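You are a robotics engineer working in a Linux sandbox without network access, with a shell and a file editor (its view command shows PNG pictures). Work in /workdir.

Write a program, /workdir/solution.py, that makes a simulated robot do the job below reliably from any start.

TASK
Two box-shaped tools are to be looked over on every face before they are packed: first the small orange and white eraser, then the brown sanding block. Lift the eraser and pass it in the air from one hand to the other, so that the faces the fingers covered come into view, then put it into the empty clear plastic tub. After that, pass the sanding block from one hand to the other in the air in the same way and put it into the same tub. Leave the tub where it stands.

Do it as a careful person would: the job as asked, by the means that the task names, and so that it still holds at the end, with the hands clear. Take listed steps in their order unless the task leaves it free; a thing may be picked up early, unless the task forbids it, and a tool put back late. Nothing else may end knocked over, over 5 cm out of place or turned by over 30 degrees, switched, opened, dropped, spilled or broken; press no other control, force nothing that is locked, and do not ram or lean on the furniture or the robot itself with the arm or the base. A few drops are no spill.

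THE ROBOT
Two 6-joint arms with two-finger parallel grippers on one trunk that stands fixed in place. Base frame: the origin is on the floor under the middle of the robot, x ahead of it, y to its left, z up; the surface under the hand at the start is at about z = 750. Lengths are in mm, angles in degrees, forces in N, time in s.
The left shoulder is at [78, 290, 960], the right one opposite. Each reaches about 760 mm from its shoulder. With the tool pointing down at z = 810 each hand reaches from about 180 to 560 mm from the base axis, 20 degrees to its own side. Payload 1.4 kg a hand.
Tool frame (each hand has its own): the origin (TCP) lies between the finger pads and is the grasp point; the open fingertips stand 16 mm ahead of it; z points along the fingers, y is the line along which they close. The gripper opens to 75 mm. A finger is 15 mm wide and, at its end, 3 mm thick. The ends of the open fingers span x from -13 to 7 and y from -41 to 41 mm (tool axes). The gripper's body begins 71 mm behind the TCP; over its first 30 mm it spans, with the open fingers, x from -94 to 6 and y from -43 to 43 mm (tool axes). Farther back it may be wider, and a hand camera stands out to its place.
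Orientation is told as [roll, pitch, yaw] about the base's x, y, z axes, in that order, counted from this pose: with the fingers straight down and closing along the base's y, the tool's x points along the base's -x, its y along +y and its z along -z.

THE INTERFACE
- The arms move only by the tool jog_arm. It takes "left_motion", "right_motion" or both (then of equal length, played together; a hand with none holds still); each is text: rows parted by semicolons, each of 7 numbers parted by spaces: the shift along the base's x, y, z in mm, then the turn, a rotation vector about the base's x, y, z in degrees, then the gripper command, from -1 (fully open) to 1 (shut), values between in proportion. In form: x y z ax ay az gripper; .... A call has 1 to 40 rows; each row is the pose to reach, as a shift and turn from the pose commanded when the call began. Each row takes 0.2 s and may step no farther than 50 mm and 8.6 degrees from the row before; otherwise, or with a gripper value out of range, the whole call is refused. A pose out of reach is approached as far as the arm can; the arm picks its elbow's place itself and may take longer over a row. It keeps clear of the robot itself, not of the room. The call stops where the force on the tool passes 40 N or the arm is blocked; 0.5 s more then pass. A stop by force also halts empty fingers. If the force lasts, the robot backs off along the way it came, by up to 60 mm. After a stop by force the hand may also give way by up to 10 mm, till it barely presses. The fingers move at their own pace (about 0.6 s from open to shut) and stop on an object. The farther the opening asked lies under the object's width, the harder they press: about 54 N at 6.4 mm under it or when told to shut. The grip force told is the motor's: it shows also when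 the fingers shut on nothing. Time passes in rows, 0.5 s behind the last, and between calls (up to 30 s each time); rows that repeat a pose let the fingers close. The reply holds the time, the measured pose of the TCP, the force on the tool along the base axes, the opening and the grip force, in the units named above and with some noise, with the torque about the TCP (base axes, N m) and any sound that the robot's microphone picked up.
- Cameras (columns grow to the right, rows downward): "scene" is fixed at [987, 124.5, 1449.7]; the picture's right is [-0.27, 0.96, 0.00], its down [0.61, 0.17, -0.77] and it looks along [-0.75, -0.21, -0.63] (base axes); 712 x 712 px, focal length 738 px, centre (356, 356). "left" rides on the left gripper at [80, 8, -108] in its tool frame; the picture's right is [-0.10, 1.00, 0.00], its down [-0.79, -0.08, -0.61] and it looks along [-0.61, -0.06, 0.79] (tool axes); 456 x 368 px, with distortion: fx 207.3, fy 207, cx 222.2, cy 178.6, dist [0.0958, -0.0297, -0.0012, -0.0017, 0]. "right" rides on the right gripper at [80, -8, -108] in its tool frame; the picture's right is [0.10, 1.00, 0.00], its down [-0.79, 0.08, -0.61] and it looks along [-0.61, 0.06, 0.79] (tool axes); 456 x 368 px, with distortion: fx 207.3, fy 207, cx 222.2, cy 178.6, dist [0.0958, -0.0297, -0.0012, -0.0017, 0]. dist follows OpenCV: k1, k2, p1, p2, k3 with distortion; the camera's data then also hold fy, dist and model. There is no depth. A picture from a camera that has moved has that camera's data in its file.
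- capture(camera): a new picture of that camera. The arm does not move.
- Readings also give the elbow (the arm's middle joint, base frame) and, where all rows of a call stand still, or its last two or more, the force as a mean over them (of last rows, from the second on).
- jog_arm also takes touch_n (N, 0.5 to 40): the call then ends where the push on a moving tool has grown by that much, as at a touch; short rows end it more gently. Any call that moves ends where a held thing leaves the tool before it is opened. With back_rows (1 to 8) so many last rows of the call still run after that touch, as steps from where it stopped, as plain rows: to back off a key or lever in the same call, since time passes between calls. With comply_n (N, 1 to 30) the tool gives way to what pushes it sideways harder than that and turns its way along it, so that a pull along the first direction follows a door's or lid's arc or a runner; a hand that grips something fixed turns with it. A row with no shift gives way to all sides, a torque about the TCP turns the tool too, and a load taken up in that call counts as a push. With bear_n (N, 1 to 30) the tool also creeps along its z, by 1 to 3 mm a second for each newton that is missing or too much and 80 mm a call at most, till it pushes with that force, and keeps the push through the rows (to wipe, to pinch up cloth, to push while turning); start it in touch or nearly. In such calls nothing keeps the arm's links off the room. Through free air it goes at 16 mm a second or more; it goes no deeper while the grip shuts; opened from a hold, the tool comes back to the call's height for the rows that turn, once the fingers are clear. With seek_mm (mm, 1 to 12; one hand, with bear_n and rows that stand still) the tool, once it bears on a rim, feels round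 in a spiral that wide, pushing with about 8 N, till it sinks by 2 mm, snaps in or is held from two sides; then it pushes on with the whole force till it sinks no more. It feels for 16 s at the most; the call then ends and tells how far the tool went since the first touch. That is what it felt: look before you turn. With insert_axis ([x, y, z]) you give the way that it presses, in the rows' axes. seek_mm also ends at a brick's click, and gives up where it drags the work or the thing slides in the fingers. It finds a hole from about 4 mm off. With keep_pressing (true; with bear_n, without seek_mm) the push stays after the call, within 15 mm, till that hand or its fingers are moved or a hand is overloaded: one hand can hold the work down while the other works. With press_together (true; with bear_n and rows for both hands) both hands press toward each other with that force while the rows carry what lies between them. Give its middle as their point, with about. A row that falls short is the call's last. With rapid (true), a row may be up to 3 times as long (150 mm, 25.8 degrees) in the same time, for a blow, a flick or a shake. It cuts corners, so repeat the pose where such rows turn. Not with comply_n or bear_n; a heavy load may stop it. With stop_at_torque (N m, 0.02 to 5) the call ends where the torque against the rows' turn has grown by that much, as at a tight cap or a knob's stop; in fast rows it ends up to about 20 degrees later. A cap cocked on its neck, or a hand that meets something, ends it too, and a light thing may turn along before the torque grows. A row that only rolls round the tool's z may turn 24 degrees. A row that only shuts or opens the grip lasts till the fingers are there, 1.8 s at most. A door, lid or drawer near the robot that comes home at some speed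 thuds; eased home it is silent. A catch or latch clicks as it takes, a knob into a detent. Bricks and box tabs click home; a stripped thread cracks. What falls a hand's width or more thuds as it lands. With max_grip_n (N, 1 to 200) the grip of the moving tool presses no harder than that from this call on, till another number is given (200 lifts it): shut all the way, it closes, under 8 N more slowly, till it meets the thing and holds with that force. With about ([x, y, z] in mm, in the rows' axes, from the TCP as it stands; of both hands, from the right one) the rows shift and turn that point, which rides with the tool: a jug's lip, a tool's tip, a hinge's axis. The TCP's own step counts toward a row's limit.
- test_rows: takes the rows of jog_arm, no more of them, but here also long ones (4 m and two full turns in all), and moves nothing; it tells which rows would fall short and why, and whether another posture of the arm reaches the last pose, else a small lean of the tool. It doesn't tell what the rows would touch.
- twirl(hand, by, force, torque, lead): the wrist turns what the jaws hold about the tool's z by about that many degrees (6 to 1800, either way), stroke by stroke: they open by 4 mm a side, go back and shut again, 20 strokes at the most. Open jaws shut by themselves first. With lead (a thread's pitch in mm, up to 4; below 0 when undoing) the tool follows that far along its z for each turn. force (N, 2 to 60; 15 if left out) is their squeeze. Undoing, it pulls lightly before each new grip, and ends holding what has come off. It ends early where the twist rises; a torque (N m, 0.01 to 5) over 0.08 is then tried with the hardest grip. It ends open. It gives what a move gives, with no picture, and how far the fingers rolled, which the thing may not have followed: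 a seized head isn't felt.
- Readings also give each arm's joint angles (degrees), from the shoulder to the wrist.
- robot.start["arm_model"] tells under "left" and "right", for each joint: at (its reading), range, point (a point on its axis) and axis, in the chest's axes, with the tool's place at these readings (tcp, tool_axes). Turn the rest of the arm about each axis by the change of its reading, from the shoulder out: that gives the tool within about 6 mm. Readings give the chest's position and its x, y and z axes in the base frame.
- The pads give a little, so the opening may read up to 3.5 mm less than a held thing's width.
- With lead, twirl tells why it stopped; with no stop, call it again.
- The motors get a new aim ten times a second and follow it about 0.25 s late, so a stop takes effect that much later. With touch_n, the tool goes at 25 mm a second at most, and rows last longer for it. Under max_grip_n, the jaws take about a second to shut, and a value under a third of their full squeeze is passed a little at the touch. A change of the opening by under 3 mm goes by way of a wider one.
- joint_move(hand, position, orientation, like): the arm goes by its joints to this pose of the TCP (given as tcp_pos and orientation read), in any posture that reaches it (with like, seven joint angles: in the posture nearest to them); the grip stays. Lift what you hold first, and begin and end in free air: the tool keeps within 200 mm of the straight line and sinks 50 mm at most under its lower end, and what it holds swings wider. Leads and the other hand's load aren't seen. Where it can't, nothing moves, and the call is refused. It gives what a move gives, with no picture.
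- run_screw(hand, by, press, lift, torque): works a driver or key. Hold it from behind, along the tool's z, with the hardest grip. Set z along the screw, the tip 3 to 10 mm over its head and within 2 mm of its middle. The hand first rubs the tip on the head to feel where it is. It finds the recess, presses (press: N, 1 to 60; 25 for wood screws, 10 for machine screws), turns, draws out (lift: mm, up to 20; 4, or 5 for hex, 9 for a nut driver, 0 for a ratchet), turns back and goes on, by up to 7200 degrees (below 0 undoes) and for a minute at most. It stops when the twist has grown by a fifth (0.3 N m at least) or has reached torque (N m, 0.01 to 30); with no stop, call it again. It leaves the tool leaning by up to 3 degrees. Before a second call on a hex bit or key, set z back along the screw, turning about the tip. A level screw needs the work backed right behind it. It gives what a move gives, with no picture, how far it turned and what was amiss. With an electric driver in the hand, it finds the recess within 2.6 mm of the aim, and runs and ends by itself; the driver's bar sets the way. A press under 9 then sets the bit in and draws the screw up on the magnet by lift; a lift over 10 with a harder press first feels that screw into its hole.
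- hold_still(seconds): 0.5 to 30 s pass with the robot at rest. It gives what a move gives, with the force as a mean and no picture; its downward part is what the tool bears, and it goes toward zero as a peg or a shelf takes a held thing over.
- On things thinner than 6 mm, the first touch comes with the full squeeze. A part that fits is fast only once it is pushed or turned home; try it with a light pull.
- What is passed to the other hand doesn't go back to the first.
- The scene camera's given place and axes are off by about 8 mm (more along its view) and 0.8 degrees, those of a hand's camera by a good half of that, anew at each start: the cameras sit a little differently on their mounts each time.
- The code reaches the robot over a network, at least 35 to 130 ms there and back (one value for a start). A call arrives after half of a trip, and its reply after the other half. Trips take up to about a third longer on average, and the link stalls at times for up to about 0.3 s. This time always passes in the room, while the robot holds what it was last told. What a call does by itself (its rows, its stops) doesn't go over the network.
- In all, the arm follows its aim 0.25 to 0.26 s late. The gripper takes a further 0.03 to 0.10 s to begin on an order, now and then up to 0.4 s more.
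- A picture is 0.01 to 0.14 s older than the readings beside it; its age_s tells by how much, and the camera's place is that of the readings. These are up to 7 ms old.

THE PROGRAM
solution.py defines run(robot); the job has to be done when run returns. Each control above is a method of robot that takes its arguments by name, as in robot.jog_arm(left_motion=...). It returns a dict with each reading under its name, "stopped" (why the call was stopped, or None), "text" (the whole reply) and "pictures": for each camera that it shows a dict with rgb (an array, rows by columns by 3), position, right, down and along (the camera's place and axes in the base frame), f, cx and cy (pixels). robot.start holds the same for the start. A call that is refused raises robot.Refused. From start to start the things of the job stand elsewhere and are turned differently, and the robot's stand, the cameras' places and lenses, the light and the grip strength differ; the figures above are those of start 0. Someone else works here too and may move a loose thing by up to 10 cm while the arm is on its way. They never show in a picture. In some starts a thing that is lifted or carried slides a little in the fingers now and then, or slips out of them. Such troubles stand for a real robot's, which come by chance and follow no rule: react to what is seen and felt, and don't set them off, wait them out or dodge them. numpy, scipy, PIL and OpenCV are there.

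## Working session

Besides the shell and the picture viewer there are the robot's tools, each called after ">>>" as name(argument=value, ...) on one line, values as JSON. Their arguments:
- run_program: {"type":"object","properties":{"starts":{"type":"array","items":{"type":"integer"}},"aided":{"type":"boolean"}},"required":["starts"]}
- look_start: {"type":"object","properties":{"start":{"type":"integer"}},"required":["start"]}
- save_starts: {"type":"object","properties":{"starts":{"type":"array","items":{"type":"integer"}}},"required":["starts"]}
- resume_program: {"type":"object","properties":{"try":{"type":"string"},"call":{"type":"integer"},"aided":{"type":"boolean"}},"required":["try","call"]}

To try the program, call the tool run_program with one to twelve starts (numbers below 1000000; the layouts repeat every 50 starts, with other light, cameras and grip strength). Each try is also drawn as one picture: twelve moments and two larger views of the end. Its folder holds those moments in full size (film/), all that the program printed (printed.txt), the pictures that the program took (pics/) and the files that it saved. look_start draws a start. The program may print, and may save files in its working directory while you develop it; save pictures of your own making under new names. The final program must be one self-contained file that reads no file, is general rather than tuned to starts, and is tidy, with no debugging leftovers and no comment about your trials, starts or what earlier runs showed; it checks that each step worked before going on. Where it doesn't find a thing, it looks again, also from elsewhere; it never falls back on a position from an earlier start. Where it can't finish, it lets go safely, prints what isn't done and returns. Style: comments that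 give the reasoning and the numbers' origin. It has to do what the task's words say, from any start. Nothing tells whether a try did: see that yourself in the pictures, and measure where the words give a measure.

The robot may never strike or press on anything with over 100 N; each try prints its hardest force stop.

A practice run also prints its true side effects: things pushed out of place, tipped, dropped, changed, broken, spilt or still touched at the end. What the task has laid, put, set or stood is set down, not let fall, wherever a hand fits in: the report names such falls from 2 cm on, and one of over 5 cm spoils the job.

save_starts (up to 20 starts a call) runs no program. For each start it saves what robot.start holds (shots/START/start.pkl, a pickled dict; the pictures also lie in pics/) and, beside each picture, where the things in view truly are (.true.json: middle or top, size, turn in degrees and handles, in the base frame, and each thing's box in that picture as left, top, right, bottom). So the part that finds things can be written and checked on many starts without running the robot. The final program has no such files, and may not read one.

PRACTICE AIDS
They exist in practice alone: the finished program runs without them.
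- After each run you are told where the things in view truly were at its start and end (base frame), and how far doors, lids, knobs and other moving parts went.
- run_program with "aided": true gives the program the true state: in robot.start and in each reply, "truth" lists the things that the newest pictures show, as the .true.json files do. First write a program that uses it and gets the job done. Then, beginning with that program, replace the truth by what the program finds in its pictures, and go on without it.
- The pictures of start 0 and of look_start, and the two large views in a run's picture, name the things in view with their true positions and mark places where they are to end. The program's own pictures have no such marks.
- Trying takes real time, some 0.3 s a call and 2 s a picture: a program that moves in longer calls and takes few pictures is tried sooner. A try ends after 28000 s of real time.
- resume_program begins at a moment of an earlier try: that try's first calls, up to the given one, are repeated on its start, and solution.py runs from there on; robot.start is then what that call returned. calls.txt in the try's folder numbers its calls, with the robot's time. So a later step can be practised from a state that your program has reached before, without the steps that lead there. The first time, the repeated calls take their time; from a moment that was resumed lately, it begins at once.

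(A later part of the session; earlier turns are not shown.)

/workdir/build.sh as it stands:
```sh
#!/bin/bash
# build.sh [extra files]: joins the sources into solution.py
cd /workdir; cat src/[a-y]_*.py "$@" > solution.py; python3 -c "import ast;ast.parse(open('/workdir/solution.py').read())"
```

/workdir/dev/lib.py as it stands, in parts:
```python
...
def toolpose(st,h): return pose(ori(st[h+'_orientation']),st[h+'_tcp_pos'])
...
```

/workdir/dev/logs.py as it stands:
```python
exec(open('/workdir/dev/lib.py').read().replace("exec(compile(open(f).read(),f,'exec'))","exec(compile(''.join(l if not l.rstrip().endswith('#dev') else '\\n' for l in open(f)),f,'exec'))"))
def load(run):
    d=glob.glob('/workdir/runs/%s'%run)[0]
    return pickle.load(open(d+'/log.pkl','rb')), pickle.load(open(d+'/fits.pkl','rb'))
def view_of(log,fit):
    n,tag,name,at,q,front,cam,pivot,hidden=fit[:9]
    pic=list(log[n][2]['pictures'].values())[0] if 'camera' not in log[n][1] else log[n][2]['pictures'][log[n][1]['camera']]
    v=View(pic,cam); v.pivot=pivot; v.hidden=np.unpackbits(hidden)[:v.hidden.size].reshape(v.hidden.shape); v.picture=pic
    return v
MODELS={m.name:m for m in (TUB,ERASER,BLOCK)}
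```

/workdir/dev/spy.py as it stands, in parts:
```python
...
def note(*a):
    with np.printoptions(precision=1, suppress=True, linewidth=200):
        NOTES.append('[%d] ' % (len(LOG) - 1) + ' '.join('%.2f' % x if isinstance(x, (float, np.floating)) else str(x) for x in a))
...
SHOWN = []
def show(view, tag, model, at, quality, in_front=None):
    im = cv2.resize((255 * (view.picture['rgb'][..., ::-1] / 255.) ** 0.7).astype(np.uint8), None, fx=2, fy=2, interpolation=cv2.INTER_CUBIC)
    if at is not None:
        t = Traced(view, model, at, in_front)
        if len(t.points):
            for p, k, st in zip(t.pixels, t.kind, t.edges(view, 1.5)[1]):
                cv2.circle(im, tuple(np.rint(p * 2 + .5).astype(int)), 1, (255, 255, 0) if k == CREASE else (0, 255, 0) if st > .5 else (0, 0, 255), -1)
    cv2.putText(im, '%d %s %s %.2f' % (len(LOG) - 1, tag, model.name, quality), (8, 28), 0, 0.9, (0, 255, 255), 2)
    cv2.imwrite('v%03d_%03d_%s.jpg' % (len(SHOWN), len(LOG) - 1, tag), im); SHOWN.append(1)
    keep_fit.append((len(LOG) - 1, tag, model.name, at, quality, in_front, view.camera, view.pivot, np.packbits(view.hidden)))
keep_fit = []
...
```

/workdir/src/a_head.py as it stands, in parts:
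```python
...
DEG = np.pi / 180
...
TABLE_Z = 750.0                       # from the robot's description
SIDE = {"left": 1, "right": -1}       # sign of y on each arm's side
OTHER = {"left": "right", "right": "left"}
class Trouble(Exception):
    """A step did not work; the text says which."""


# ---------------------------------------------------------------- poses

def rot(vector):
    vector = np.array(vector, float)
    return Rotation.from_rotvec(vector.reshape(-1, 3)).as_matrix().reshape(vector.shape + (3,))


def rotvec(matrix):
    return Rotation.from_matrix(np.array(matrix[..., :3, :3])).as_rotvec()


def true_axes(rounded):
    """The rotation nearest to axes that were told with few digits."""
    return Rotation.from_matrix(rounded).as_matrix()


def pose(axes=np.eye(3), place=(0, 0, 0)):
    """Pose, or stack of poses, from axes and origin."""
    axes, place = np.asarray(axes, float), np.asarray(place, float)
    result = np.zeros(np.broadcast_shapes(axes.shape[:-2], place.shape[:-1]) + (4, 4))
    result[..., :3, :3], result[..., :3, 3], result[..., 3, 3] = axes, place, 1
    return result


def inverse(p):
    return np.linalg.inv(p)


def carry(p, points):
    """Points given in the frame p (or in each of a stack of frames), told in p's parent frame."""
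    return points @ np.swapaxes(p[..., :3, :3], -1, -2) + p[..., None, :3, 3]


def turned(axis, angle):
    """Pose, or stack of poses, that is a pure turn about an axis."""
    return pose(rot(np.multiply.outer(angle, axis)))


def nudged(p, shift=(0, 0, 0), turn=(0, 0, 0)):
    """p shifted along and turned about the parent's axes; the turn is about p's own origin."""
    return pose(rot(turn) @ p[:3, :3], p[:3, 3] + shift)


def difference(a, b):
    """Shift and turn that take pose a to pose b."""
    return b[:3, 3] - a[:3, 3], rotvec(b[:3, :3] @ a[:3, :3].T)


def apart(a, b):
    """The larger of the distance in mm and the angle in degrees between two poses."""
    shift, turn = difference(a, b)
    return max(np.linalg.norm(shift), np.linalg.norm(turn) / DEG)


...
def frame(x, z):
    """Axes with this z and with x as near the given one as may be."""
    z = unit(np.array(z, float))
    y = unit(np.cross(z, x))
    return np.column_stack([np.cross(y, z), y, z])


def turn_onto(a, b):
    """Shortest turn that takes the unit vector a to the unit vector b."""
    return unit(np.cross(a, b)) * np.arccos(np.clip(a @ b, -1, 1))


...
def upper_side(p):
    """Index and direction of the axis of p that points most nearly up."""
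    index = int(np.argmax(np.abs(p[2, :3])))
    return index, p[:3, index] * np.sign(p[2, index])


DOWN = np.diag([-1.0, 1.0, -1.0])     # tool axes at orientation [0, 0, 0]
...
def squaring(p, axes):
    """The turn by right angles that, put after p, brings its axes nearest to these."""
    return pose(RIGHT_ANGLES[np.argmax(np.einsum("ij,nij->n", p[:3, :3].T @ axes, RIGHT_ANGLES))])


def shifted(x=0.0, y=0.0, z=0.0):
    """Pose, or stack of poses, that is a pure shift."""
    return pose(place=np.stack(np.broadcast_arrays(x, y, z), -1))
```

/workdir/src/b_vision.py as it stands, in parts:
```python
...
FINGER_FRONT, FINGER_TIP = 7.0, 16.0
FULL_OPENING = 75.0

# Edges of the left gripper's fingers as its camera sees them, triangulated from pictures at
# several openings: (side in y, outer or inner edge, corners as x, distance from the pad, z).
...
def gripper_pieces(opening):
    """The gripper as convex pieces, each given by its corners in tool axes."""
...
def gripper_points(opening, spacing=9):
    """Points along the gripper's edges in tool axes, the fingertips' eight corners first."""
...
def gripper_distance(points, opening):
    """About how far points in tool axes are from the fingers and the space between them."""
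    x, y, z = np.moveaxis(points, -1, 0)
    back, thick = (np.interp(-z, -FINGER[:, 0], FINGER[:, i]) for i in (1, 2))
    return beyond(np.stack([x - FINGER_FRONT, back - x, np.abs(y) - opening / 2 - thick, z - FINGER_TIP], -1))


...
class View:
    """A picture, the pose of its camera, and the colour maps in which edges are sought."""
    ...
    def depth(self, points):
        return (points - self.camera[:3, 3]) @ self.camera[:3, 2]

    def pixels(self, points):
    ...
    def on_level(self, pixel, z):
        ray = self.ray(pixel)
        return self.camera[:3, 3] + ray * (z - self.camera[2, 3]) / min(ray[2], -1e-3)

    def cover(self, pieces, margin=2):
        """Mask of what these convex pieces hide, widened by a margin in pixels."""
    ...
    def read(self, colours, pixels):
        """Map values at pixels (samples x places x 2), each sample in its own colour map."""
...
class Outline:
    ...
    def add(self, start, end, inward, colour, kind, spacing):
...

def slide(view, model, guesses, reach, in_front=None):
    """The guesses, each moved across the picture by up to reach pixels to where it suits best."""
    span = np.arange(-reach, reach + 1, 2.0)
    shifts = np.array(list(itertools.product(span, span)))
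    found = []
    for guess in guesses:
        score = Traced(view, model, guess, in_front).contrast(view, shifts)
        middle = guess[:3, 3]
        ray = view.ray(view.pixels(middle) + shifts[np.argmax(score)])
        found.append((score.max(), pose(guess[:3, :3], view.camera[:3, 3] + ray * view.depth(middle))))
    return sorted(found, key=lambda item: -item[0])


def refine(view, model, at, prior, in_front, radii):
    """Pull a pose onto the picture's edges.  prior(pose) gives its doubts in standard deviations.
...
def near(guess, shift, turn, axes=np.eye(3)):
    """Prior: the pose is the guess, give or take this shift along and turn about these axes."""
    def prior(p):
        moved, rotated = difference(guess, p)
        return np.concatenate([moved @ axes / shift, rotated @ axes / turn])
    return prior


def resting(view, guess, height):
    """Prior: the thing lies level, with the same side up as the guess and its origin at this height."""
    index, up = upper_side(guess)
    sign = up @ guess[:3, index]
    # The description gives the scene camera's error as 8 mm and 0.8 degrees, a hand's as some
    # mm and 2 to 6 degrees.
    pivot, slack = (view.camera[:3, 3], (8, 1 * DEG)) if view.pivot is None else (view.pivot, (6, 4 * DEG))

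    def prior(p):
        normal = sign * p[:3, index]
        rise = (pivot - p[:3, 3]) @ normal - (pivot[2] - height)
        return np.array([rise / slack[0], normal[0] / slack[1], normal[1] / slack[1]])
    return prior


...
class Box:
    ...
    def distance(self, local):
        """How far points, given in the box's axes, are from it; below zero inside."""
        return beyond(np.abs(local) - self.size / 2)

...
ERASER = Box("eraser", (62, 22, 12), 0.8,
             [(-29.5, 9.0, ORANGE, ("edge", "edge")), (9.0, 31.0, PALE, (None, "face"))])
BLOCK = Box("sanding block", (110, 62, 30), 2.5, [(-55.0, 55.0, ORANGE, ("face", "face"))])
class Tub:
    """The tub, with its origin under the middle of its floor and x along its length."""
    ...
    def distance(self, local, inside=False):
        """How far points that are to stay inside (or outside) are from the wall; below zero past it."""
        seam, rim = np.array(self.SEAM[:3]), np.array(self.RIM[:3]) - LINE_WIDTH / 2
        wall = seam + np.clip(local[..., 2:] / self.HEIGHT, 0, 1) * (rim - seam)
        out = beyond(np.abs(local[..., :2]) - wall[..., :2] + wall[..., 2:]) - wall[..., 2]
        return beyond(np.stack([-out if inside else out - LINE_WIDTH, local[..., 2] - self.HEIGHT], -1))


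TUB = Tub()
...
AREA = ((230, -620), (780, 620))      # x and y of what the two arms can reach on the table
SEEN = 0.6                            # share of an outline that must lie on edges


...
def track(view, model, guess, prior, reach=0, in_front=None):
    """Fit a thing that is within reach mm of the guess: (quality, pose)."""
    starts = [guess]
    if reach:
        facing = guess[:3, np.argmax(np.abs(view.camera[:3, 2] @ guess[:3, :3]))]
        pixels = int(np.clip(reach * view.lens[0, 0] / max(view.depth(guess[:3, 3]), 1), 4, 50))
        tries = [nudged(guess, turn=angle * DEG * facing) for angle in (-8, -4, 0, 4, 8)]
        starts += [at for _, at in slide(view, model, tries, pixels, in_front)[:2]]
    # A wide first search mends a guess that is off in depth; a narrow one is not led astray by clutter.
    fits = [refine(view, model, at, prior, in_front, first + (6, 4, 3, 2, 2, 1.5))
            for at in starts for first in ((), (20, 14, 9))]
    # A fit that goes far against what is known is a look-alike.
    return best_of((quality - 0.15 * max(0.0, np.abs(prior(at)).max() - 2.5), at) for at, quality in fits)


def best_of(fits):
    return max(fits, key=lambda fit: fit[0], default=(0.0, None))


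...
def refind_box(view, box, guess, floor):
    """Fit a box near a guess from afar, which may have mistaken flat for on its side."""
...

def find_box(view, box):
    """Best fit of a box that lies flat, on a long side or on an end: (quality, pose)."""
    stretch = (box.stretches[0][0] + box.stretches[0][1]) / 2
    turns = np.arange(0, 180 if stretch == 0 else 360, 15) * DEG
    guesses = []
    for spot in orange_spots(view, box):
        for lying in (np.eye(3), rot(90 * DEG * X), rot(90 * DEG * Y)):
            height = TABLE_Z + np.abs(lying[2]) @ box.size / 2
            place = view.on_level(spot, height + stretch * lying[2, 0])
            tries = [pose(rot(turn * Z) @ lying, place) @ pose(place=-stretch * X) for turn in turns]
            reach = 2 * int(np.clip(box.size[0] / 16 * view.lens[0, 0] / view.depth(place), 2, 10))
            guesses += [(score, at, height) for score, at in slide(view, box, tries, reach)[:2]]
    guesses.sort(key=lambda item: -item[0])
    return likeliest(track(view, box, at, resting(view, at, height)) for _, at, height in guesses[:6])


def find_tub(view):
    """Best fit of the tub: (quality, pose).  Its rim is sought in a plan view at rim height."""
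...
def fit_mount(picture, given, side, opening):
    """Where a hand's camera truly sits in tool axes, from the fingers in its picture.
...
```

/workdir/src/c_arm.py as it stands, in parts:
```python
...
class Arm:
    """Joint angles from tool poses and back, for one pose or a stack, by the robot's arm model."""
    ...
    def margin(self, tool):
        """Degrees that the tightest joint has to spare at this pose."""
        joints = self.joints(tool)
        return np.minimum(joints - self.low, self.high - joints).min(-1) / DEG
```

```bash
cd /workdir && cp -r src /tmp/src_v1 && python3 - <<'EOF'
p='src/a_head.py'; s=open(p).read()
s=s.replace('''    """A step did not work; the text says which."""
''','''    """A step did not work; the text says which."""


class Slid(Trouble):
    """A box has shifted in the fingers, so that the plan for it no longer suits."""
''')
open(p,'w').write(s)

p='src/c_arm.py'; s=open(p).read()
s+='''
    def strain(self, joints):
        """Two measures that grow as the elbow and the wrist come near to straight."""
        angles = np.stack([joints[..., 2] - self.straight, joints[..., 4]], -1)
        return 1 / np.maximum(np.sin(angles), 0.25)

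    def raised(self, joints, rise):
        """The posture with the hand higher by about rise, lifted from the shoulder so that the elbow stays bent."""
        lift = np.array([0, 1, 0, -1, 0, 0]) * DEG
        gain = (self.tool(joints + lift) - self.tool(joints))[..., 2, 3]
        return np.clip(joints + (rise / gain)[..., None] * lift, -np.inf, np.maximum(self.high, joints))
'''
open(p,'w').write(s)

p='src/b_vision.py'; s=open(p).read()
s=s.replace("(view.pivot, (6, 4 * DEG))","(view.pivot, (8, 4 * DEG))")
s=s.replace('''SEEN = 0.6                            # share of an outline that must lie on edges
''','''# Share of an outline that must lie on edges: where the thing is expected, and in a search.
SEEN, SURE = 0.6, 0.8
''')
s=s.replace('''def find_box(view, box):''','''def refit_held(view, tool, box, held):
    """Where a box sits between the pads, which leave it free only to slide and turn in their plane.

    Returns (quality, pose in tool axes): the pose as it was, unless another suits clearly better."""
    def fit(guess, shift, turn, radii):
        prior = near(guess, np.array([shift, 1, shift]), np.array([1, turn, 1]) * DEG, tool[:3, :3])
        at, quality = refine(view, box, guess, prior, None, radii)
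        return quality, inverse(tool) @ at

    still = fit(tool @ held, 2, 1.5, (4, 3, 2, 1.5))[0]
    if still > 0.9:
        return still, held
    # It turns about the patch that the pads press, some 8 mm short of their tips.
    turns = turned(Y, np.arange(-84, 85, 7) * DEG)
    tries = [tool @ shifted(z=8 + deeper) @ turn @ shifted(z=-8) @ held for turn in turns for deeper in (-6, 2, 10)]
    fits = [fit(tool @ centred(inverse(tool) @ at), 8, 8, (8, 6, 4, 3, 2, 2, 1.5))
            for _, at in slide(view, box, tries, 16, 4)[:8]]
    quality, at = best_of(fit for fit in fits if box.distance(carry(inverse(fit[1]), PAD)).min() < 2)
    return (quality, centred(at)) if quality > max(still + 0.1, SEEN) else (still, held)


def centred(held):
    """A box's pose in tool axes as the shut pads leave it: midway between them and square to them."""
    across = held[:3, np.argmax(np.abs(held[1, :3]))]
    return pose(rot(turn_onto(across * np.sign(across[1]), Y)) @ held[:3, :3], held[:3, 3] * (1, 0, 1))


def find_box(view, box):''')
s=s.replace('''def slide(view, model, guesses, reach, in_front=None):
    """The guesses, each moved across the picture by up to reach pixels to where it suits best."""
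    span = np.arange(-reach, reach + 1, 2.0)
    shifts = np.array(list(itertools.product(span, span)))
''','''def slide(view, model, guesses, reach, sideways=None, in_front=None):
    """The guesses, each moved across the picture by up to reach pixels to where it suits best."""
    spans = (np.arange(-span, span + 1, 2.0) for span in (sideways or reach, reach))
    shifts = np.array(list(itertools.product(*spans)))
''')
s=s.replace("slide(view, model, tries, pixels, in_front)[:2]","slide(view, model, tries, pixels, in_front=in_front)[:2]")
s=s.replace('''FULL_OPENING = 75.0
''','''FULL_OPENING = 75.0
PAD = np.array([(x, 0, z) for z, back in ((16, -6), (8, -13), (0, -20)) for x in (back, 0, 7)], float)
''')
open(p,'w').write(s)
EOF
cat > src/c_plan.py <<'EOF'


# ---------------------------------------------------------------- planning

# Each plan is the cheapest of many candidates.  A cost grows with the square of what a
# candidate lacks of a comfortable margin; small costs on top prefer an upright tool.
SPARE = 14.0                          # degrees that each joint should have left
ROOM = 12.0                           # mm that the hand should keep from things
MOST_LEAN = 26 * DEG
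# A hand may truly be 15 mm lower than it reads, and sags by as much again on a long way.
TRAVEL_Z = TABLE_Z + Tub.HEIGHT + 40
HOVER = TRAVEL_Z - TABLE_Z            # how far above its goal a hand begins to close in


def search(cost, bounds):
    """The parameters of least cost within these bounds; cost takes a stack of parameter sets."""
    return differential_evolution(lambda tries: cost(tries.T), bounds, popsize=20, maxiter=60, seed=0,
                                  vectorized=True, updating="deferred", polish=False).x


def lack(value, wanted):
    return np.maximum(wanted - value, 0) ** 2


def turning_cost(tools, now):
    """Keeps a plan that is made again from close by from turning the hand round for a slight gain."""
    return 0 if now is None else 4 * (3 - (tools[:, :3, :3] * now[:3, :3]).sum((1, 2)))


def leaning(pitch, roll):
    """A turn about the tool's y, which leaves the pads' planes as they are, then about its x."""
    return turned(X, roll) @ turned(Y, pitch)


def reaching_to(tool, points, depth):
    """The tool poses, moved along their parent's z till the foremost of these points is at depth."""
    return shifted(z=depth - carry(tool, points)[..., 2].max(-1)) @ tool


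def way_up(tool, slant):
    """The way out, per mm of height: straight up (slant 0), along the fingers (1) or between."""
    way = -tool[:, :3, 2] * slant[:, None] + Z * (1 - slant[:, None])
    return way / np.maximum(way[:, 2:], 0.3)


def lengthwise(held):
    """The turn by right angles that names a held box's axes like the tool's own: y across the
    pads and x along the box toward its free end, which gravity can only turn toward the tool's z."""
    along = held[:3, 0] * np.sign(held[:3, 0] @ (X + Z))
    return squaring(held, frame(along, np.cross(along, Y)))


def in_tub(tub, at):
    return bool(TUB.distance(carry(inverse(tub), at[None, :3, 3]) * (1, 1, 0), inside=True)[0] > 0)


def room_among(points, things, inside):
    """Least distance of each set of points from the tub and the boxes in things: {model: pose}."""
    room = np.full(points.shape[:-2], np.inf)
    for model, at in things.items():
        local = carry(inverse(at), points)
        room = np.minimum(room, (TUB.distance(local, inside) if model is TUB else model.distance(local)).min(-1))
    return room


class Grasp:
    """How a hand takes a lying box: by its two sides, near one end.

    The other end is then on the camera's side, where the fingers' edges are straight and
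    leave most room for the second hand.  tool and way are in the box's axes."""

    def __init__(self, arm, box, at, others, now=None):
        self.arm, self.at, self.others, self.now = arm, at, others, now
        index, up = upper_side(at)
        self.upright = squaring(at, frame(at[:3, 0 if index else 1], -up))
        self.length, self.width, self.height = np.abs(self.upright[:3, :3].T) @ box.size
        self.inside = in_tub(others[TUB], at)
        self.opening = min(self.width + (14 if self.inside else 24), FULL_OPENING)
        self.points = gripper_points(self.opening)
        # The tips stop short of the table: by 1 mm at a thin box, as they need all its height.
        self.depth = min(self.height - min(self.height / 12, 4), 28)
        lean = (-MOST_LEAN, MOST_LEAN)
        choice = search(lambda tries: self.judge(tries)[0], [(-1, 1), lean, lean, (0, 1)])
        self.cost, self.spare, self.room, self.tool, self.way = (value[0] for value in self.judge(choice[None]))
        self.possible = index != 0 and self.spare > 3 and self.room > 2

    def judge(self, tries):
        flip, pitch, roll, slant = tries.T
        from_end = 13 + (self.length - 62) / 3        # the pads then cover about the outer third
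        lean = shifted(x=from_end - self.length / 2) @ leaning(pitch, roll)
        # Leaning sideways, the tool is shifted so that the tips still straddle the box evenly.
        lean = shifted(y=-lean[:, 1, 2] * (FINGER_TIP - self.depth / 2)) @ lean
        tool = self.upright @ turned(Z, np.pi * (flip > 0)) @ reaching_to(
            lean, self.points[:8], self.depth - self.height / 2)
        world = self.at @ tool
        way = way_up(world, slant)
        path = np.array([pose(place=rise * way) @ world for rise in (0, 15, 35, HOVER)])
        spare = self.arm.margin(path[[0, -1]]).min(0)
        room = room_among(carry(path[:3], self.points), self.others, self.inside).min(0)
        cost = (lack(spare, SPARE) + 2 * lack(room, ROOM) + 0.02 * lack(spare, 30) + (1 - slant) ** 2
                + (pitch / (8 * DEG)) ** 2 + (roll / (3 * DEG)) ** 2 + turning_cost(world, self.now))
        return cost, spare, room, tool, way @ self.at[:3, :3]


def second_grip(size, offset, pitch):
    """Tool pose of the second hand in a box's axes, if those are named as the tool's own.

    The tool stands back from the middle by offset.  Its tips reach over the middle of the
    pads' faces but stop 3 mm short of the far side, on which the box is to be stood."""
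    tool = shifted(x=-offset) @ turned(Y, pitch)
    return reaching_to(tool, gripper_points(0)[:8], min(size[2] - 3, 38) - size[2] / 2)


class Placing:
    """Where a hand sets a box down, and along which way it goes in and out.

    thing, way and the pose reserved for the block are in the axes of the site: the tub, or a
    spot on the table.  Far parts can only be reached with a leaning tool.  Before the pass the
    grip is still open to choice (held is None), and is pitched so that the box stays level."""

    def __init__(self, arm, box, site, things, held=None, now=None, reserved=None,
                 floor=Tub.FLOOR, along=(-55, 55), across=(-40, 40)):
        self.arm, self.box, self.site, self.things = arm, box, site, things
        self.held, self.now, self.reserved, self.floor = held, now, reserved, floor
        self.inside, self.aside = site is things[TUB], 0 in across
        self.square = turned(X, 90 * DEG) if held is None else lengthwise(held)
        self.size = np.abs(self.square[:3, :3].T) @ box.size
        self.opening = min(self.size[1] + 12, 70)
        self.points = gripper_points(self.opening)
        lean = (-MOST_LEAN, MOST_LEAN)
        choice = search(lambda tries: self.judge(tries)[0], [along, across, (-np.pi, np.pi), lean, lean, lean, (0, 1)])
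        self.pitch = choice[3]
        self.choice = choice #dev
        self.cost, self.spare, self.room, self.thing, self.way = (value[0] for value in self.judge(choice[None]))
        self.possible = self.spare > 3 and self.room > 2

    def judge(self, tries):
        along, across, turn, pitch, tilt, roll, slant = tries.T
        if self.held is None:
            grip = self.square @ second_grip(self.size, self.size[0] / 4, pitch)
        else:
            grip, pitch = inverse(self.held), 0
        thing = shifted(along, across) @ turned(Z, turn) @ pose(DOWN) @ leaning(tilt, roll) @ inverse(self.square)
        lowest = np.minimum(carry(thing, self.box.corners)[..., 2].min(-1),
                            carry(thing @ grip, self.points[:8])[..., 2].min(-1))
        thing = shifted(z=self.floor - lowest) @ thing
        tool = self.site @ thing @ grip
        way = way_up(tool, slant)
        rises = np.array([pose(place=rise * way) for rise in (0, 20, 45, 70, HOVER)])
        spare = self.arm.margin(rises[[0, -1]] @ tool).min(0)
        points = np.concatenate([carry(rises[:4] @ tool, self.points),
                                 carry(rises[:4] @ self.site @ thing, self.box.points)], -2)
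        room = room_among(points, self.things, self.inside).min(0)
        # A box that is let go while tilted by more than some 20 degrees would topple.
        cost = (lack(spare, SPARE) + 2 * lack(room, ROOM) + 0.02 * lack(spare, 30) + (1 - slant) ** 2
                + (pitch / (10 * DEG)) ** 2 + (tilt / (3 * DEG)) ** 2 + (roll / (4 * DEG)) ** 2
                + turning_cost(tool, self.now))
        if self.reserved is not None:
            cost += lack(room_among(carry(thing, self.box.points), {BLOCK: self.reserved}, True), 24) / 2
        if self.aside:
            cost += lack(np.abs(across), 22) / 10
        return cost, spare, room, thing, way @ self.site[:3, :3]


def shared_placing(arms, tub):
    """The eraser's placing that leaves the block, which the other arm brings, a good place too."""
    plans = []
    for across in ((-40, 0), (0, 40)):
        block = Placing(arms[1], BLOCK, tub, {TUB: tub}, across=across)
        eraser = Placing(arms[0], ERASER, tub, {TUB: tub}, reserved=block.thing)
        plans.append((block.cost + eraser.cost, eraser))
        eraser.block = block #dev
    return min(plans, key=lambda plan: plan[0])[1]


class Passing:
    """How the second hand takes a box from the first, and where in the air they meet.

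    The second hand comes from the side, at right angles to the first and with its straight
    edges facing the first one's, and closes on the two faces that the first does not cover."""
    STAND_OFF, RETREAT = 75.0, 70.0    # mm that the hands are back along their z, before and after

    def __init__(self, giver, taker, box, pitch):
        self.giver, self.taker = giver, taker
        held = giver.held
        square = lengthwise(held) @ pose(frame(-X, SIDE[giver.side] * Y))
        self.size = size = np.abs(square[:3, :3].T) @ box.size
        self.opening = min(size[1] + 26, FULL_OPENING)
        self.release = min(size[2] + 20, FULL_OPENING)
        # As near the middle as leaves room between the hands; if none does, with less pitch.
        offsets = np.arange(size[0] / 6, size[0] / 2 - 9)
        for share in (1, 0.5, 0):
            grips = square @ second_grip(size, offsets, np.full(len(offsets), pitch * share))
            rooms = self.between(held @ grips)
            choice = np.argmin(2 * lack(rooms, ROOM + 2) + 4 * np.arange(len(offsets)))
            self.grip, self.room = grips[choice], rooms[choice]
            if self.room > ROOM - 4:
                break
        # Around this pose both arms have most to spare: the first hand points forward on the
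        # second one's side, and the second hand's camera looks down on the box.
        self.usual = pose(frame((0, -0.6 * SIDE[giver.side], -0.8), X), (490, -200 * SIDE[giver.side], 950))
        choice = search(lambda tries: self.judge(tries)[0], [(-60, 60), (-80, 80), (-30, 50)] + 3 * [(-0.5, 0.5)])
        self.cost, self.spare, self.tool = (value[0] for value in self.judge(choice[None]))
        self.choice = choice #dev
        self.possible = self.spare > 3 and self.room > 3

    def between(self, takers):
        """Least room between the hands as one comes and the other goes; takers in the giver's axes."""
        backs = [shifted(z=-back) for back in (0, 15, 30)]
        ways = np.array([takers @ back for back in backs] + [inverse(back) @ takers for back in backs])
        return np.minimum(
            gripper_distance(carry(ways, gripper_points(self.opening, 4)), self.release).min((0, -1)),
            gripper_distance(carry(inverse(ways), gripper_points(self.release, 4)), self.opening).min((0, -1)))

    def judge(self, tries):
        shift, turn = tries[:, :3], tries[:, 3:]
        giver = pose(rot(turn) @ self.usual[:3, :3], self.usual[:3, 3] + shift)
        taker = giver @ self.giver.held @ self.grip
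        spare, low = np.inf, np.inf
        for hand, tool, back in ((self.giver, giver, self.RETREAT), (self.taker, taker, self.STAND_OFF)):
            ends = np.array([tool, tool @ shifted(z=-back)])
            spare = np.minimum(spare, hand.arm.margin(ends).min(0))
            low = np.minimum(low, carry(ends, gripper_points(FULL_OPENING, 30))[..., 2].min((0, -1)))
        cost = lack(spare, 28) / 4 + lack(low, TRAVEL_Z) + ((shift / 25) ** 2 + (turn / (6 * DEG)) ** 2).sum(1)
        return cost, spare, giver
EOF
cat > src/d_hand.py <<'EOF'


# ---------------------------------------------------------------- moving a hand

# How far each joint's command can change before friction lets the joint follow (either way
# from the middle), from the difference between commanded and read angles.
PLAY = np.array([0.2, 0.7, 0.35, 0.2, 0.3, 0.2]) * DEG
ROW_TURN, MOST_ROWS = 6.5 * DEG, 40   # under the interface's 8.6 degrees a row; its rows a call
ROW_STRAIN = 0.06                     # a third of the change at which a stretched arm begins to stray
BRISK, GENTLE = 35.0, 8.0             # mm a row: in free air, and close to things


def line(a, b):
    """Closely spaced poses on the straight way from a to b."""
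    shift, turn = difference(a, b)
    share = np.linspace(0, 1, 10 + int(np.linalg.norm(shift) + np.linalg.norm(turn) / DEG))[:, None]
    return pose(rot(share * turn) @ a[:3, :3], a[:3, 3] + share * shift)


def camera_pose(picture):
    axes = np.column_stack([picture["right"], picture["down"], picture["along"]])
    return pose(true_axes(axes), picture["position"])


class Hand:
    """One arm with its gripper and camera.  All its poses are as the robot reads them."""

    def __init__(self, robot, side, readings):
        self.robot, self.side, self.readings = robot, side, readings
        self.arm = Arm(robot.start, side)
        self.grip = -1.0
        self.slack = np.zeros(6)          # where each joint's command stands within its play
        self.box, self.held = None, None  # what it holds, and that box's pose in tool axes
        self.way_out = None               # while it is among things: the pose to go back to
        picture = robot.start["pictures"][side]
        self.given_mount = inverse(self.tool) @ camera_pose(picture)
        self.mount_quality, self.mount = fit_mount(picture, self.given_mount, side, self.opening)
        note(side, 'mount', self.mount_quality) #dev

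    @property
    def tool(self):
        axes = Rotation.from_euler("xyz", self.readings[self.side + "_orientation"], degrees=True)
        return pose(axes.as_matrix() @ DOWN, self.readings[self.side + "_tcp_pos"])

    @property
    def opening(self):
        return self.readings[self.side + "_opening"]

    def jog(self, rows):
        text = ";".join(" ".join("%.2f" % value for value in (*row, self.grip)) for row in rows)
        try:
            self.readings.update(self.robot.jog_arm(**{self.side + "_motion": text}))
        except self.robot.Refused as refusal:
            raise Trouble("a move of the %s hand was refused: %s" % (self.side, refusal))
        if self.readings["stopped"]:
            self.slack = np.zeros(6)
            raise Trouble("the %s hand was stopped: %s" % (self.side, self.readings["stopped"]))

    def set_opening(self, opening):
        grip = 1 - 2 * opening / FULL_OPENING
        if grip != self.grip:
            self.grip = grip
            self.jog(np.zeros((2, 6)))

    def grips(self, box, held):
        """Whether the shut fingers stand on the box, sitting so; the pads give by up to 3.5 mm."""
        width = np.abs(held[1, :3]).round() @ box.size
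        return self.grip == 1 and width - 5 < self.opening < width + 3

    def take(self, box, at):
        """Shut the fingers on a box that is seen at this pose."""
        held, opening = centred(inverse(self.tool) @ at), self.opening
        self.set_opening(0)
        note('closed', self.side, self.opening, held[:3, 3]) #dev
        if not self.grips(box, held):
            self.set_opening(opening)
            raise Trouble("the %s hand did not get the %s" % (self.side, box.name))
        self.box, self.held = box, held

    def holds(self):
        """Whether the box that the hand took is still in it."""
        if self.box and not self.grips(self.box, self.held):
            self.box = None
        return self.box is not None

    def let_go(self, opening):
        self.box = None
        self.set_opening(opening)

    def follow(self, path, pace):
        """Run along closely spaced poses, the first of which is where the hand is."""
        shifts = np.linalg.norm(np.diff(path[:, :3, 3], axis=0), axis=1)
        turns = np.linalg.norm(rotvec(inverse(path[:-1]) @ path[1:]), axis=1)
        strains = np.abs(np.diff(self.arm.strain(self.arm.joints(path)), axis=0)).max(1)
        effort = np.append(0, np.cumsum(np.max([shifts / pace, turns / ROW_TURN, strains / ROW_STRAIN], 0)))
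        marks = np.linspace(0, effort[-1], 2 + int(effort[-1]))[1:-1]
        poses = path[[0, *np.searchsorted(effort, marks), -1]]
        before = self.arm.joints(self.tool)
        for first in range(0, len(poses) - 1, MOST_ROWS):
            rows = [difference(poses[first], p) for p in poses[first + 1:first + 1 + MOST_ROWS]]
            self.jog([(*shift, *turn / DEG) for shift, turn in rows])
        # A joint that moved was dragged along, so its command leads by the whole play.
        asked = self.arm.joints(path[-1]) - self.arm.joints(path[0])
        moved = self.arm.joints(self.tool) - before
        self.slack = np.where(np.abs(moved) > 0.25 * PLAY, np.sign(moved) * PLAY,
                              np.clip(self.slack + asked - moved, -PLAY, PLAY))

    def go(self, goal, pace=GENTLE, within=2.0, tries=3):
        """Go straight to a pose, and correct till the reading is within so many mm and degrees."""
        if self.arm.margin(goal) < -3:
            raise Trouble("the %s hand cannot reach where it should go" % self.side)
        wanted = self.arm.joints(goal)
        for _ in range(tries):
            if apart(self.tool, goal) < within:
                return
            # Each joint is told to go beyond by the play that it has to take up.
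            error = wanted - self.arm.joints(self.tool)
            beyond = np.where(np.abs(error) > 0.05 * DEG, np.sign(error) * PLAY - self.slack, 0)
            self.follow(line(self.tool, self.arm.tool(wanted + beyond)), pace)

    def travel(self, goal):
        """Go a long way by turning all joints evenly, raised wherever that would lead too low."""
        if apart(self.tool, goal) < 15:
            return
        start, end = self.arm.joints(self.tool), self.arm.joints(goal)
        joints = np.linspace(start, end, 10 + int(4 * np.abs(end - start).max() / DEG))
        points, height = gripper_points(FULL_OPENING, 30), TRAVEL_Z
        if self.box:
            # A load that slides may swing down by half its length, so the way arches by that.
            points = np.vstack([points, carry(self.held, self.box.corners)])
            places = self.arm.tool(joints)[:, :2, 3]
            from_ends = np.linalg.norm(places[:, None] - places[[0, -1]], axis=-1).min(1)
            height = height + np.minimum(from_ends / 2, self.box.size[0] / 2)
        for _ in range(2):
            lowest = carry(self.arm.tool(joints), points)[..., 2].min(1)
            joints = self.arm.raised(joints, np.maximum(height - lowest, 0))
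        path = self.arm.tool(joints)
        self.follow(np.concatenate([line(self.tool, path[0]), path, line(path[-1], goal)]), BRISK)
        note(self.side, 'travel off', *difference(self.tool, goal), 'margin', self.arm.margin(path).min()) #dev

    def withdraw(self):
        """Go back out from among things."""
        if self.way_out is not None:
            self.follow(line(self.tool, self.way_out), 2 * GENTLE)
            self.way_out = None

    def park(self):
        """Out to the side, clear of the other arm and of the scene camera's view; a load stays over the table."""
        self.travel(pose(DOWN, (420 if self.box else 300, 460 * SIDE[self.side], 1000)))

    def look(self):
        """A new picture from the hand's camera, with the hand's own parts and its load masked."""
        picture = self.robot.capture(camera=self.side)["pictures"][self.side]
        tool = camera_pose(picture) @ inverse(self.given_mount)
        view = View(picture, tool @ self.mount)
        view.pivot = tool[:3, 3]
        view.hidden = view.cover([carry(tool, piece) for piece in gripper_pieces(self.opening)], 3)
        view.picture = picture #dev
        if self.box:
            self.check_load(view, tool)
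            view.hidden |= view.cover([carry(tool @ self.held, self.box.corners)], 4)
        return view

    def check_load(self, view, tool):
        """Make sure that the box is still held, and that it sits as it did."""
        box, before = self.box, self.held
        if not self.holds():
            raise Trouble("the %s hand has lost the %s" % (self.side, box.name))
        quality, self.held = refit_held(view, tool, box, before)
        show(view, 'load', box, tool @ self.held, quality, extra=(tool, before)) #dev
        note('load', self.side, quality, self.held[:3, 3], rotvec(self.held @ lengthwise(self.held)) / DEG, 'op', self.opening) #dev
        if apart(before, self.held) > 5:
            raise Slid("the %s has shifted in the %s hand" % (box.name, self.side))


class Watch:
    """A thing at rest as one hand's camera sees it, while that hand closes in on it.

    The hand's errors of reading go into the pose that it sees, so they cancel when the hand is
    steered by that pose.  Goals are tool poses in the thing's own axes."""

    def __init__(self, hand, model, at, in_front=None):
        self.hand, self.model, self.at, self.in_front = hand, model, at, in_front
        self.first_axes = at[:3, :3]
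        self.up = upper_side(at)[1] @ at[:3, :3] if in_front is None else None

    def look(self, least=SEEN):
        # One picture tells a box's turn only roughly; tied to the first look's, it cannot creep.
        prior = near(pose(self.first_axes, self.at[:3, 3]), 5, 2 * DEG)
        view = self.hand.look()
        quality, at = track(view, self.model, self.at, prior, 8, self.in_front)
        show(view, 'watch', self.model, at, quality, self.in_front, extra=(self.at, self.first_axes)) #dev
        note('watch', self.model.name, quality, difference(self.at, at)[0], difference(self.at, at)[1] / DEG) #dev
        if quality < least:
            raise Trouble("the %s is not where the %s hand last saw it" % (self.model.name, self.hand.side))
        if quality > SEEN:
            self.at = at

    def advance(self, goal, **options):
        """Move to a goal.  A standing thing that seems tilted shows by how much the hand's own tilt
        is misread; the shift is turned back by that, so that the hand goes truly down and not askew."""
        shift, turn = difference(self.hand.tool, self.at @ goal)
        if self.up is not None:
            shift = rot(turn_onto(self.at[:3, :3] @ self.up, Z)) @ shift
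        self.hand.go(nudged(self.hand.tool, shift, turn), **options)

    def steer(self, goal, looks, within=3.0, least=SEEN):
        """Move and look in turn till the hand is seen to be at the goal, within so many mm and degrees."""
        self.advance(goal)
        for _ in range(looks):
            self.look(least)
            note('  steer', difference(self.hand.tool, self.at @ goal)[0], difference(self.hand.tool, self.at @ goal)[1] / DEG) #dev
            if apart(self.hand.tool, self.at @ goal) < within:
                return
            self.advance(goal)

    def way_out(self, way):
        """The pose above the hand's present one, along a way that is given in the thing's axes."""
        level = rot(turn_onto(self.at[:3, :3] @ self.up, Z)) @ self.at[:3, :3]
        return nudged(self.hand.tool, HOVER * level @ way)
EOF
cat > src/e_job.py <<'EOF'


# ---------------------------------------------------------------- the job

ATTEMPTS = 12                         # for each box; a slide, a slip or a moved thing costs one
# Where a hand looks down from if the scene camera misses something: y on its own side, and how
# far the tool is pitched forward.  Together these pictures cover what the arms can reach.
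LOOKOUTS = ((330, 0), (330, 25 * DEG), (110, 25 * DEG), (110, 0))


def levelled(view, model, at, floor=TABLE_Z):
    """A fitted pose set level and moved along the line of sight till the thing is on the floor."""
    index, up = upper_side(at)
    height = floor + (0 if model is TUB else model.size[index] / 2)
    return pose(rot(turn_onto(up, Z)) @ at[:3, :3], view.on_level(view.pixels(at[:3, 3]), height))


def same_way_round(tub, before):
    """The tub looks the same after half a turn; this is the one of its two poses that is nearer before."""
    return tub if tub[:3, 0] @ before[:3, 0] > 0 else tub @ turned(Z, np.pi)


def bottom(box, at):
    return carry(at, box.corners)[:, 2].min()


class Job:
    def __init__(self, robot):
        self.robot, self.readings = robot, dict(robot.start)
        self.hands = {side: Hand(robot, side, self.readings) for side in SIDE}
        self.things = {}                  # where the tub and the boxes that are still to be fetched lie
        self.stale = True                 # whether they have to be found anew
        self.owner = {}                   # the hand that last held each box
        self.passed = set()               # the boxes that have gone from hand to hand
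        self.released = set()             # those that were let go in the tub
        self.packed = {}                  # those that were then seen there, with their poses in the tub's axes
        self.intent = None                # the placing in view of which the present box is passed

    def partner(self, hand):
        return self.hands[OTHER[hand.side]]

    # ------------------------------------------------------------ looking

    def views(self):
        """Pictures of the table: the scene camera's and, as long as more are wanted, the free hands'."""
        for hand in self.hands.values():
            hand.park()
        picture = self.robot.capture(camera="scene")["pictures"]["scene"]
        view = View(picture, camera_pose(picture))
        view.picture = picture #dev
        yield view
        for hand in self.hands.values():
            if not hand.box:
                hand.set_opening(FULL_OPENING)
                for y, pitch in LOOKOUTS:
                    hand.travel(pose(rot(-pitch * Y) @ DOWN, (440, y * SIDE[hand.side], 960)))
                    yield hand.look()
                hand.park()

    def survey(self, wanted):
        """Find the wanted things anew, and on the way any other box that the hands must keep clear of."""
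        held = [hand.box for hand in self.hands.values()]
        models = [model for model in (TUB, BLOCK, ERASER) if model not in held and model not in self.packed]
        best, things = dict.fromkeys(models, (SEEN + SURE) / 2), {}
        for view in self.views():
            for model in (model for model in models if best[model] < SURE):
                quality, at = find_tub(view) if model is TUB else find_box(view, model)
                show(view, 'survey', model, at, quality) #dev
                note('survey', model.name, quality, None if at is None else (levelled(view, model, at)[:3, 3], upper_side(at)[0])) #dev
                if quality > best[model]:
                    best[model], things[model] = quality, levelled(view, model, at)
                    if model is ERASER and BLOCK in things:
                        # Seen against the block's top, it must have fallen onto the block.
                        on_top = levelled(view, model, at, 2 * things[BLOCK][2, 3] - TABLE_Z)
                        if room_among(on_top[None, :3, 3], {BLOCK: things[BLOCK]}, False) < on_top[2, 3] - bottom(model, on_top) + 1:
                            things[model] = on_top
            if all(best[model] >= SURE for model in wanted):
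                break
        for model in wanted:
            if model not in things:
                raise Trouble("the %s was not found" % model.name)
        things[TUB] = same_way_round(things[TUB], self.things.get(TUB, things[TUB]))
        self.things, self.stale = things, False

    def in_tub_things(self, tub):
        return {TUB: tub, **{box: tub @ at for box, at in self.packed.items()}}

    # ------------------------------------------------------------ the steps

    def choose_grasp(self, box, others):
        """The hand that gets at a box best; a box that has slipped goes back to the same hand if it can."""
        plans = [(hand, Grasp(hand.arm, box, self.things[box], others)) for hand in self.hands.values()]
        note('grasps', [(h.side, round(g.cost, 1), round(g.spare), round(g.room)) for h, g in plans]) #dev
        plans = [(hand, grasp) for hand, grasp in plans if grasp.possible]
        return min(plans, key=lambda plan: (plan[0] is not self.owner.get(box), plan[1].cost), default=None)

    def others(self, box):
        """What a hand must keep clear of at a box: all but the box itself and what it lies on."""
        level = bottom(box, self.things[box])
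        things = {**self.things, **self.in_tub_things(self.things[TUB])}
        return {model: at for model, at in things.items()
                if model is TUB or (model is not box and at[2, 3] > level)}

    def pick(self, box, hand, grasp):
        """Take a lying box and lift it."""
        at, others = self.things[box], grasp.others
        self.partner(hand).park()
        hand.set_opening(grasp.opening)
        hand.travel(at @ pose(place=HOVER * grasp.way) @ grasp.tool)

        view = hand.look()
        quality, seen = refind_box(view, box, at, bottom(box, at))
        show(view, 'hover', box, seen, quality, extra=at) #dev
        note('hover', quality, difference(at, seen)[0], difference(at, seen)[1] / DEG) #dev
        if quality < SEEN:
            raise Trouble("the %s is not where it was seen" % box.name)
        # The things near by seem to be off as the box does; the tub is looked at itself if it shows.
        others = {model: seen @ squaring(seen, at[:3, :3]) @ inverse(at) @ p for model, p in others.items()}
        if grasp.room < 3 * ROOM:
            quality, tub = track(view, TUB, others[TUB], near(others[TUB], 8, 4 * DEG), 15)
            show(view, 'neartub', TUB, tub, quality) #dev
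            note('neartub', quality, difference(others[TUB], tub)[0]) #dev
            if quality > SURE:
                others[TUB] = tub
        grasp = Grasp(hand.arm, box, seen, others, hand.tool)
        note('grasp', hand.side, grasp.cost, grasp.spare, grasp.room) #dev
        if not grasp.possible:
            raise Trouble("the %s hand cannot get at the %s" % (hand.side, box.name))
        above, entry = (pose(place=rise * grasp.way) @ grasp.tool for rise in (HOVER, grasp.depth + 10))
        hand.set_opening(grasp.opening)
        hand.travel(seen @ above)

        watch = Watch(hand, box, seen)
        hand.way_out = hand.tool
        if grasp.room < 2 * ROOM:
            watch.steer(pose(place=80 * grasp.way) @ grasp.tool, 2)
        watch.steer(entry, 3)
        watch.steer(grasp.tool, 2)
        hand.take(box, watch.at)
        if hand is not self.owner.get(box):
            self.passed.discard(box)
        self.owner[box] = hand
        hand.way_out = watch.way_out(grasp.way)
        hand.withdraw()

    def pass_over(self, box, giver):
        """Hold a box out in the air and have the other hand take it."""
        taker = self.partner(giver)
        giver.look()
        passing = Passing(giver, taker, box, self.intent.pitch)
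        note('passing', passing.cost, passing.spare, passing.room, passing.choice, 'pitch', self.intent.pitch / DEG, inverse(passing.grip)[:3, 3]) #dev
        if not passing.possible:
            self.put_aside(giver)
            raise Trouble("the %s could not be passed as it was held" % box.name)
        taker.park()
        giver.travel(passing.tool)
        giver.look()
        taker.set_opening(passing.opening)
        taker.travel(giver.tool @ giver.held @ passing.grip @ shifted(z=-passing.STAND_OFF))

        # Both hands' errors of reading add up, so the first look has to search widely.
        guess, view = giver.tool @ giver.held, taker.look()
        in_front = [carry(inverse(giver.held), piece) for piece in gripper_pieces(giver.opening)]
        quality, seen = track(view, box, guess, near(guess, 12, 6 * DEG), 25, in_front)
        show(view, 'pass', box, seen, quality, in_front, extra=guess) #dev
        note('pass', quality, difference(guess, seen)[0], difference(guess, seen)[1] / DEG) #dev
        if quality < SEEN:
            raise Trouble("the %s hand does not see the %s" % (taker.side, box.name))
        watch = Watch(taker, box, seen, in_front)
        taker.way_out = taker.tool
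        watch.steer(passing.grip @ shifted(z=-min(passing.size[2], 38) - 10), 3)
        # Between four fingers little of the box shows, so a poor last look is not held against it.
        watch.steer(passing.grip, 1, least=SEEN / 2)
        self.robot.capture(camera="scene") #dev
        taker.take(box, watch.at)
        taker.way_out = None
        giver.way_out = giver.tool @ shifted(z=-passing.RETREAT)
        self.owner[box] = taker
        self.passed.add(box)
        giver.let_go(passing.release)
        giver.withdraw()

    def plan_placing(self, hand, tub, now=None):
        """A place on the tub's floor or, where what lies there leaves none, on top of that."""
        reserved = self.intent.reserved if hand.box is ERASER else None
        placing = Placing(hand.arm, hand.box, tub, self.in_tub_things(tub), hand.held, now, reserved)
        if placing.room < ROOM / 2 and self.packed:
            top = max(carry(at, box.corners)[:, 2].max() for box, at in self.packed.items())
            on_top = Placing(hand.arm, hand.box, tub, {TUB: tub}, hand.held, now, floor=top)
            placing = min(placing, on_top, key=lambda plan: plan.cost)
        note('placing', placing.cost, placing.spare, placing.room, placing.choice[:2], placing.choice[2:6] / DEG, placing.choice[6], 'floor', placing.floor) #dev
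        if not placing.possible:
            box = hand.box
            self.put_aside(hand)
            raise Trouble("the %s did not fit into the tub as it was held" % box.name)
        return placing

    def set_down(self, box, hand):
        """Stand a box in the tub, let go, and see that it stays there."""
        self.partner(hand).park()
        hand.look()
        tub = self.things[TUB]
        placing = self.plan_placing(hand, tub)

        def over(rise):
            return pose(place=rise * placing.way) @ placing.thing @ inverse(hand.held)

        hand.travel(tub @ over(HOVER))
        view = hand.look()
        quality, seen = best_of([find_tub(view), track(view, TUB, tub, resting(view, tub, TABLE_Z), 30)])
        show(view, 'tub', TUB, seen, quality, extra=tub) #dev
        note('tub', quality, difference(tub, seen)[0], difference(tub, same_way_round(seen, tub))[1] / DEG) #dev
        if quality < SURE:
            raise Trouble("the tub is not where it was seen")
        seen = same_way_round(seen, tub)
        placing = self.plan_placing(hand, seen, hand.tool)
        hand.travel(seen @ over(HOVER))

        watch = Watch(hand, TUB, seen)
        hand.way_out = hand.tool
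        watch.steer(over(TUB.HEIGHT - placing.floor + 20), 3, within=4)
        watch.steer(over(25), 1)
        # The arm is so soft that aiming 3 mm into the floor only makes sure of a light touch.
        watch.advance(over(-3), tries=1)
        hand.way_out = watch.way_out(placing.way)
        hand.let_go(placing.opening)
        self.released.add(box)
        hand.withdraw()

        view = hand.look()
        quality, tub = track(view, TUB, watch.at, near(watch.at, 8, 3 * DEG), 15)
        guess = tub @ placing.thing
        found, at = refind_box(view, box, guess, bottom(box, guess))
        show(view, 'after', box, at, found, extra=guess) #dev
        note('after', quality, found, (inverse(tub) @ at)[:3, 3], placing.thing[:3, 3], upper_side(at)[0]) #dev
        if min(quality, found) < SEEN or not in_tub(tub, at):
            raise Trouble("the %s is not seen where it was set down" % box.name)
        self.packed[box] = inverse(tub) @ at

    def put_aside(self, hand):
        """Set what a hand holds on a free spot of the table, in the middle of that arm's reach."""
        site = shifted(480, 230 * SIDE[hand.side], TABLE_Z)
        things = {model: at for model, at in self.things.items() if model is not hand.box}
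        placing = Placing(hand.arm, hand.box, site, things, hand.held, floor=0, along=(-30, 30), across=(-140, 140))
        note('aside', placing.cost, placing.spare, placing.room, placing.choice[:2], placing.choice[2:6] / DEG) #dev
        above, down = (site @ pose(place=rise * placing.way) @ placing.thing @ inverse(hand.held) for rise in (HOVER, -5))
        self.partner(hand).park()
        hand.travel(above)
        hand.way_out = hand.tool
        hand.go(down, tries=2)
        hand.let_go(placing.opening)
        hand.withdraw()

    # ------------------------------------------------------------ trying till it is done

    def attempt(self, box):
        """Go on with a box from wherever it now is."""
        holding = any(hand.holds() for hand in self.hands.values())
        if self.stale or not holding:
            self.survey([TUB] if holding else [TUB, box])
        tub = self.things[TUB]
        if not holding:
            plan = self.choose_grasp(box, self.others(box))
            # One that slipped into the tub is taken up and set down properly, if a hand fits in.
            if box in self.passed and in_tub(tub, self.things[box]) and (
                    box in self.released or not plan or plan[0] is not self.owner[box]):
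                self.packed[box] = inverse(tub) @ self.things[box]
                return
            if not plan:
                raise Trouble("no hand can get at the %s" % box.name)
            arms = (self.partner(plan[0]).arm, plan[0].arm)
            self.intent = (shared_placing(arms, tub) if box is ERASER
                           else Placing(arms[0], box, tub, self.in_tub_things(tub)))
            self.pick(box, *plan)
        if box not in self.passed:
            self.pass_over(box, self.owner[box])
        self.set_down(box, self.owner[box])

    def back_off(self):
        """After a trouble: let things come to rest and bring the hands out into free air."""
        self.readings.update(self.robot.hold_still(seconds=1))
        for hand in self.hands.values():
            if not hand.holds() and hand.grip == 1:
                hand.let_go(min(hand.opening + 20, FULL_OPENING))
            hand.withdraw()

    def deliver(self, box):
        """Whether the box could be passed and packed."""
        for tried in range(ATTEMPTS):
            try:
                if tried:
                    self.back_off()
                self.attempt(box)
                return True
            except Trouble as trouble:
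                print("%s%s." % (str(trouble)[0].upper(), str(trouble)[1:]))
                note('TROUBLE', trouble) #dev
                self.stale |= not isinstance(trouble, Slid)
        return False

    def finish(self):
        """Put down whatever is still held and take both hands away."""
        for _ in range(3):
            try:
                self.back_off()
                for hand in self.hands.values():
                    if hand.holds():
                        self.put_aside(hand)
                for hand in self.hands.values():
                    hand.park()
                return
            except Trouble as trouble:
                print("While clearing away, %s." % trouble)


def run(robot):
    job = Job(robot)
    for box in (ERASER, BLOCK):
        if not job.deliver(box):
            break
    job.finish()
    for box in (ERASER, BLOCK):
        if box in job.packed:
            print("Done: the %s was passed from hand to hand and is in the tub." % box.name)
        else:
            print("Not done: the %s is not %s the tub." % (box.name, "in" if box in job.passed else "passed and not in"))
EOF
python3 - <<'EOF'
p='/workdir/dev/spy.py'; s=open(p).read()
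s=s.replace("def show(view, tag, model, at, quality, in_front=None):","def show(view, tag, model, at, quality, in_front=None, extra=None):")
s=s.replace("np.packbits(view.hidden)))","np.packbits(view.hidden), extra))")
open(p,'w').write(s)
EOF
./build.sh dev/spy.py && cat > dev/t4.py <<'EOF'
exec(open('/workdir/dev/logs.py').read())
st=start(0)
for s in SIDE:
    a=Arm(st,s)
    for y,p in LOOKOUTS: 
        T=pose(rot(-p*Y)@DOWN,(440,y*SIDE[s],960)); print(s,y,p,a.margin(T),a.joints(T)/DEG,T[:3,2])
    for x in (300,420): T=pose(DOWN,(x,460*SIDE[s],1000)); print(a.margin(T),a.joints(T)/DEG)
    q=a.joints(pose(DOWN,(500,100*SIDE[s],820)))[None]; print(a.tool(a.raised(q,np.array([50.])))[0])
log,fits=load('010_start2')
for f in fits:
    if f[1]=='load' and f[0] in (13,17):
        v=view_of(log,f); r=log[f[0]-1][2]
        tool=toolpose(r,'right'); p=[g for g in fits if g[1]=='pick'][1]
        held=centred(inverse(toolpose(log[11][2],'right'))@p[3])
        t=time.time(); q,h=refit_held(v,tool,ERASER,held); print(q,h[:3,3],rotvec(h@lengthwise(h))/DEG,time.time()-t)
EOF
python3 dev/t4.py
```

```text
left 330 0 5.815757038605125 [-4.  35.7 62.1 82.2 90.  -4. ] [ 0.  0. -1.]
left 330 0.4363323129985824 41.89986436603562 [-4.9 10.6 98.4 46.1 87.9 -4.4] [ 0.4  0.  -0.9]
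left 110 0.4363323129985824 35.68959498595904 [ 28.6  21.8  83.7  52.3 101.6  26.2] [ 0.4  0.  -0.9]
left 110 0 -4.671379978480418 [24.2 50.2 37.2 92.7 90.  24.2] [ 0.  0. -1.]
6.726412607931908 [-29.3  11.9  86.8  81.3  90.  -29.4]
-7.757403244641739 [-21.6  42.   42.2  95.8  90.  -21.6]
[[ -1.   -0.   -0.  488.5]
 [ -0.    1.    0.  104.7]
 [  0.    0.   -1.  869.3]
 [  0.    0.    0.    1. ]]
right 330 0 5.863014704606167 [-4.1 35.7 62.2 82.1 90.  -4.1] [ 0.  0. -1.]
right 330 0.4363323129985824 41.91533965060384 [-5.  10.5 98.5 46.1 87.9 -4.5] [ 0.4  0.  -0.9]
right 110 0.4363323129985824 35.738451377122644 [ 28.5  21.6  83.8  52.3 101.6  26.2] [ 0.4  0.  -0.9]
right 110 0 -4.508306619738273 [24.1 50.  37.5 92.5 90.  24.1] [ 0.  0. -1.]
6.7296723518271975 [-29.5  11.9  86.8  81.3  90.  -29.4]
-7.717033171530064 [-21.7  42.   42.3  95.7  90.  -21.6]
[[  -1.    -0.     0.   488.5]
 [  -0.     1.     0.  -104.7]
 [  -0.     0.    -1.   869.3]
 [   0.     0.     0.     1. ]]
1.0 [13.8  0.  33.8] [  0.  -51.5  -0. ] 0.44717860221862793
0.1295059 [20.5 -0.  11.1] [-0.   5.2 -0. ] 0.48214125633239746
```

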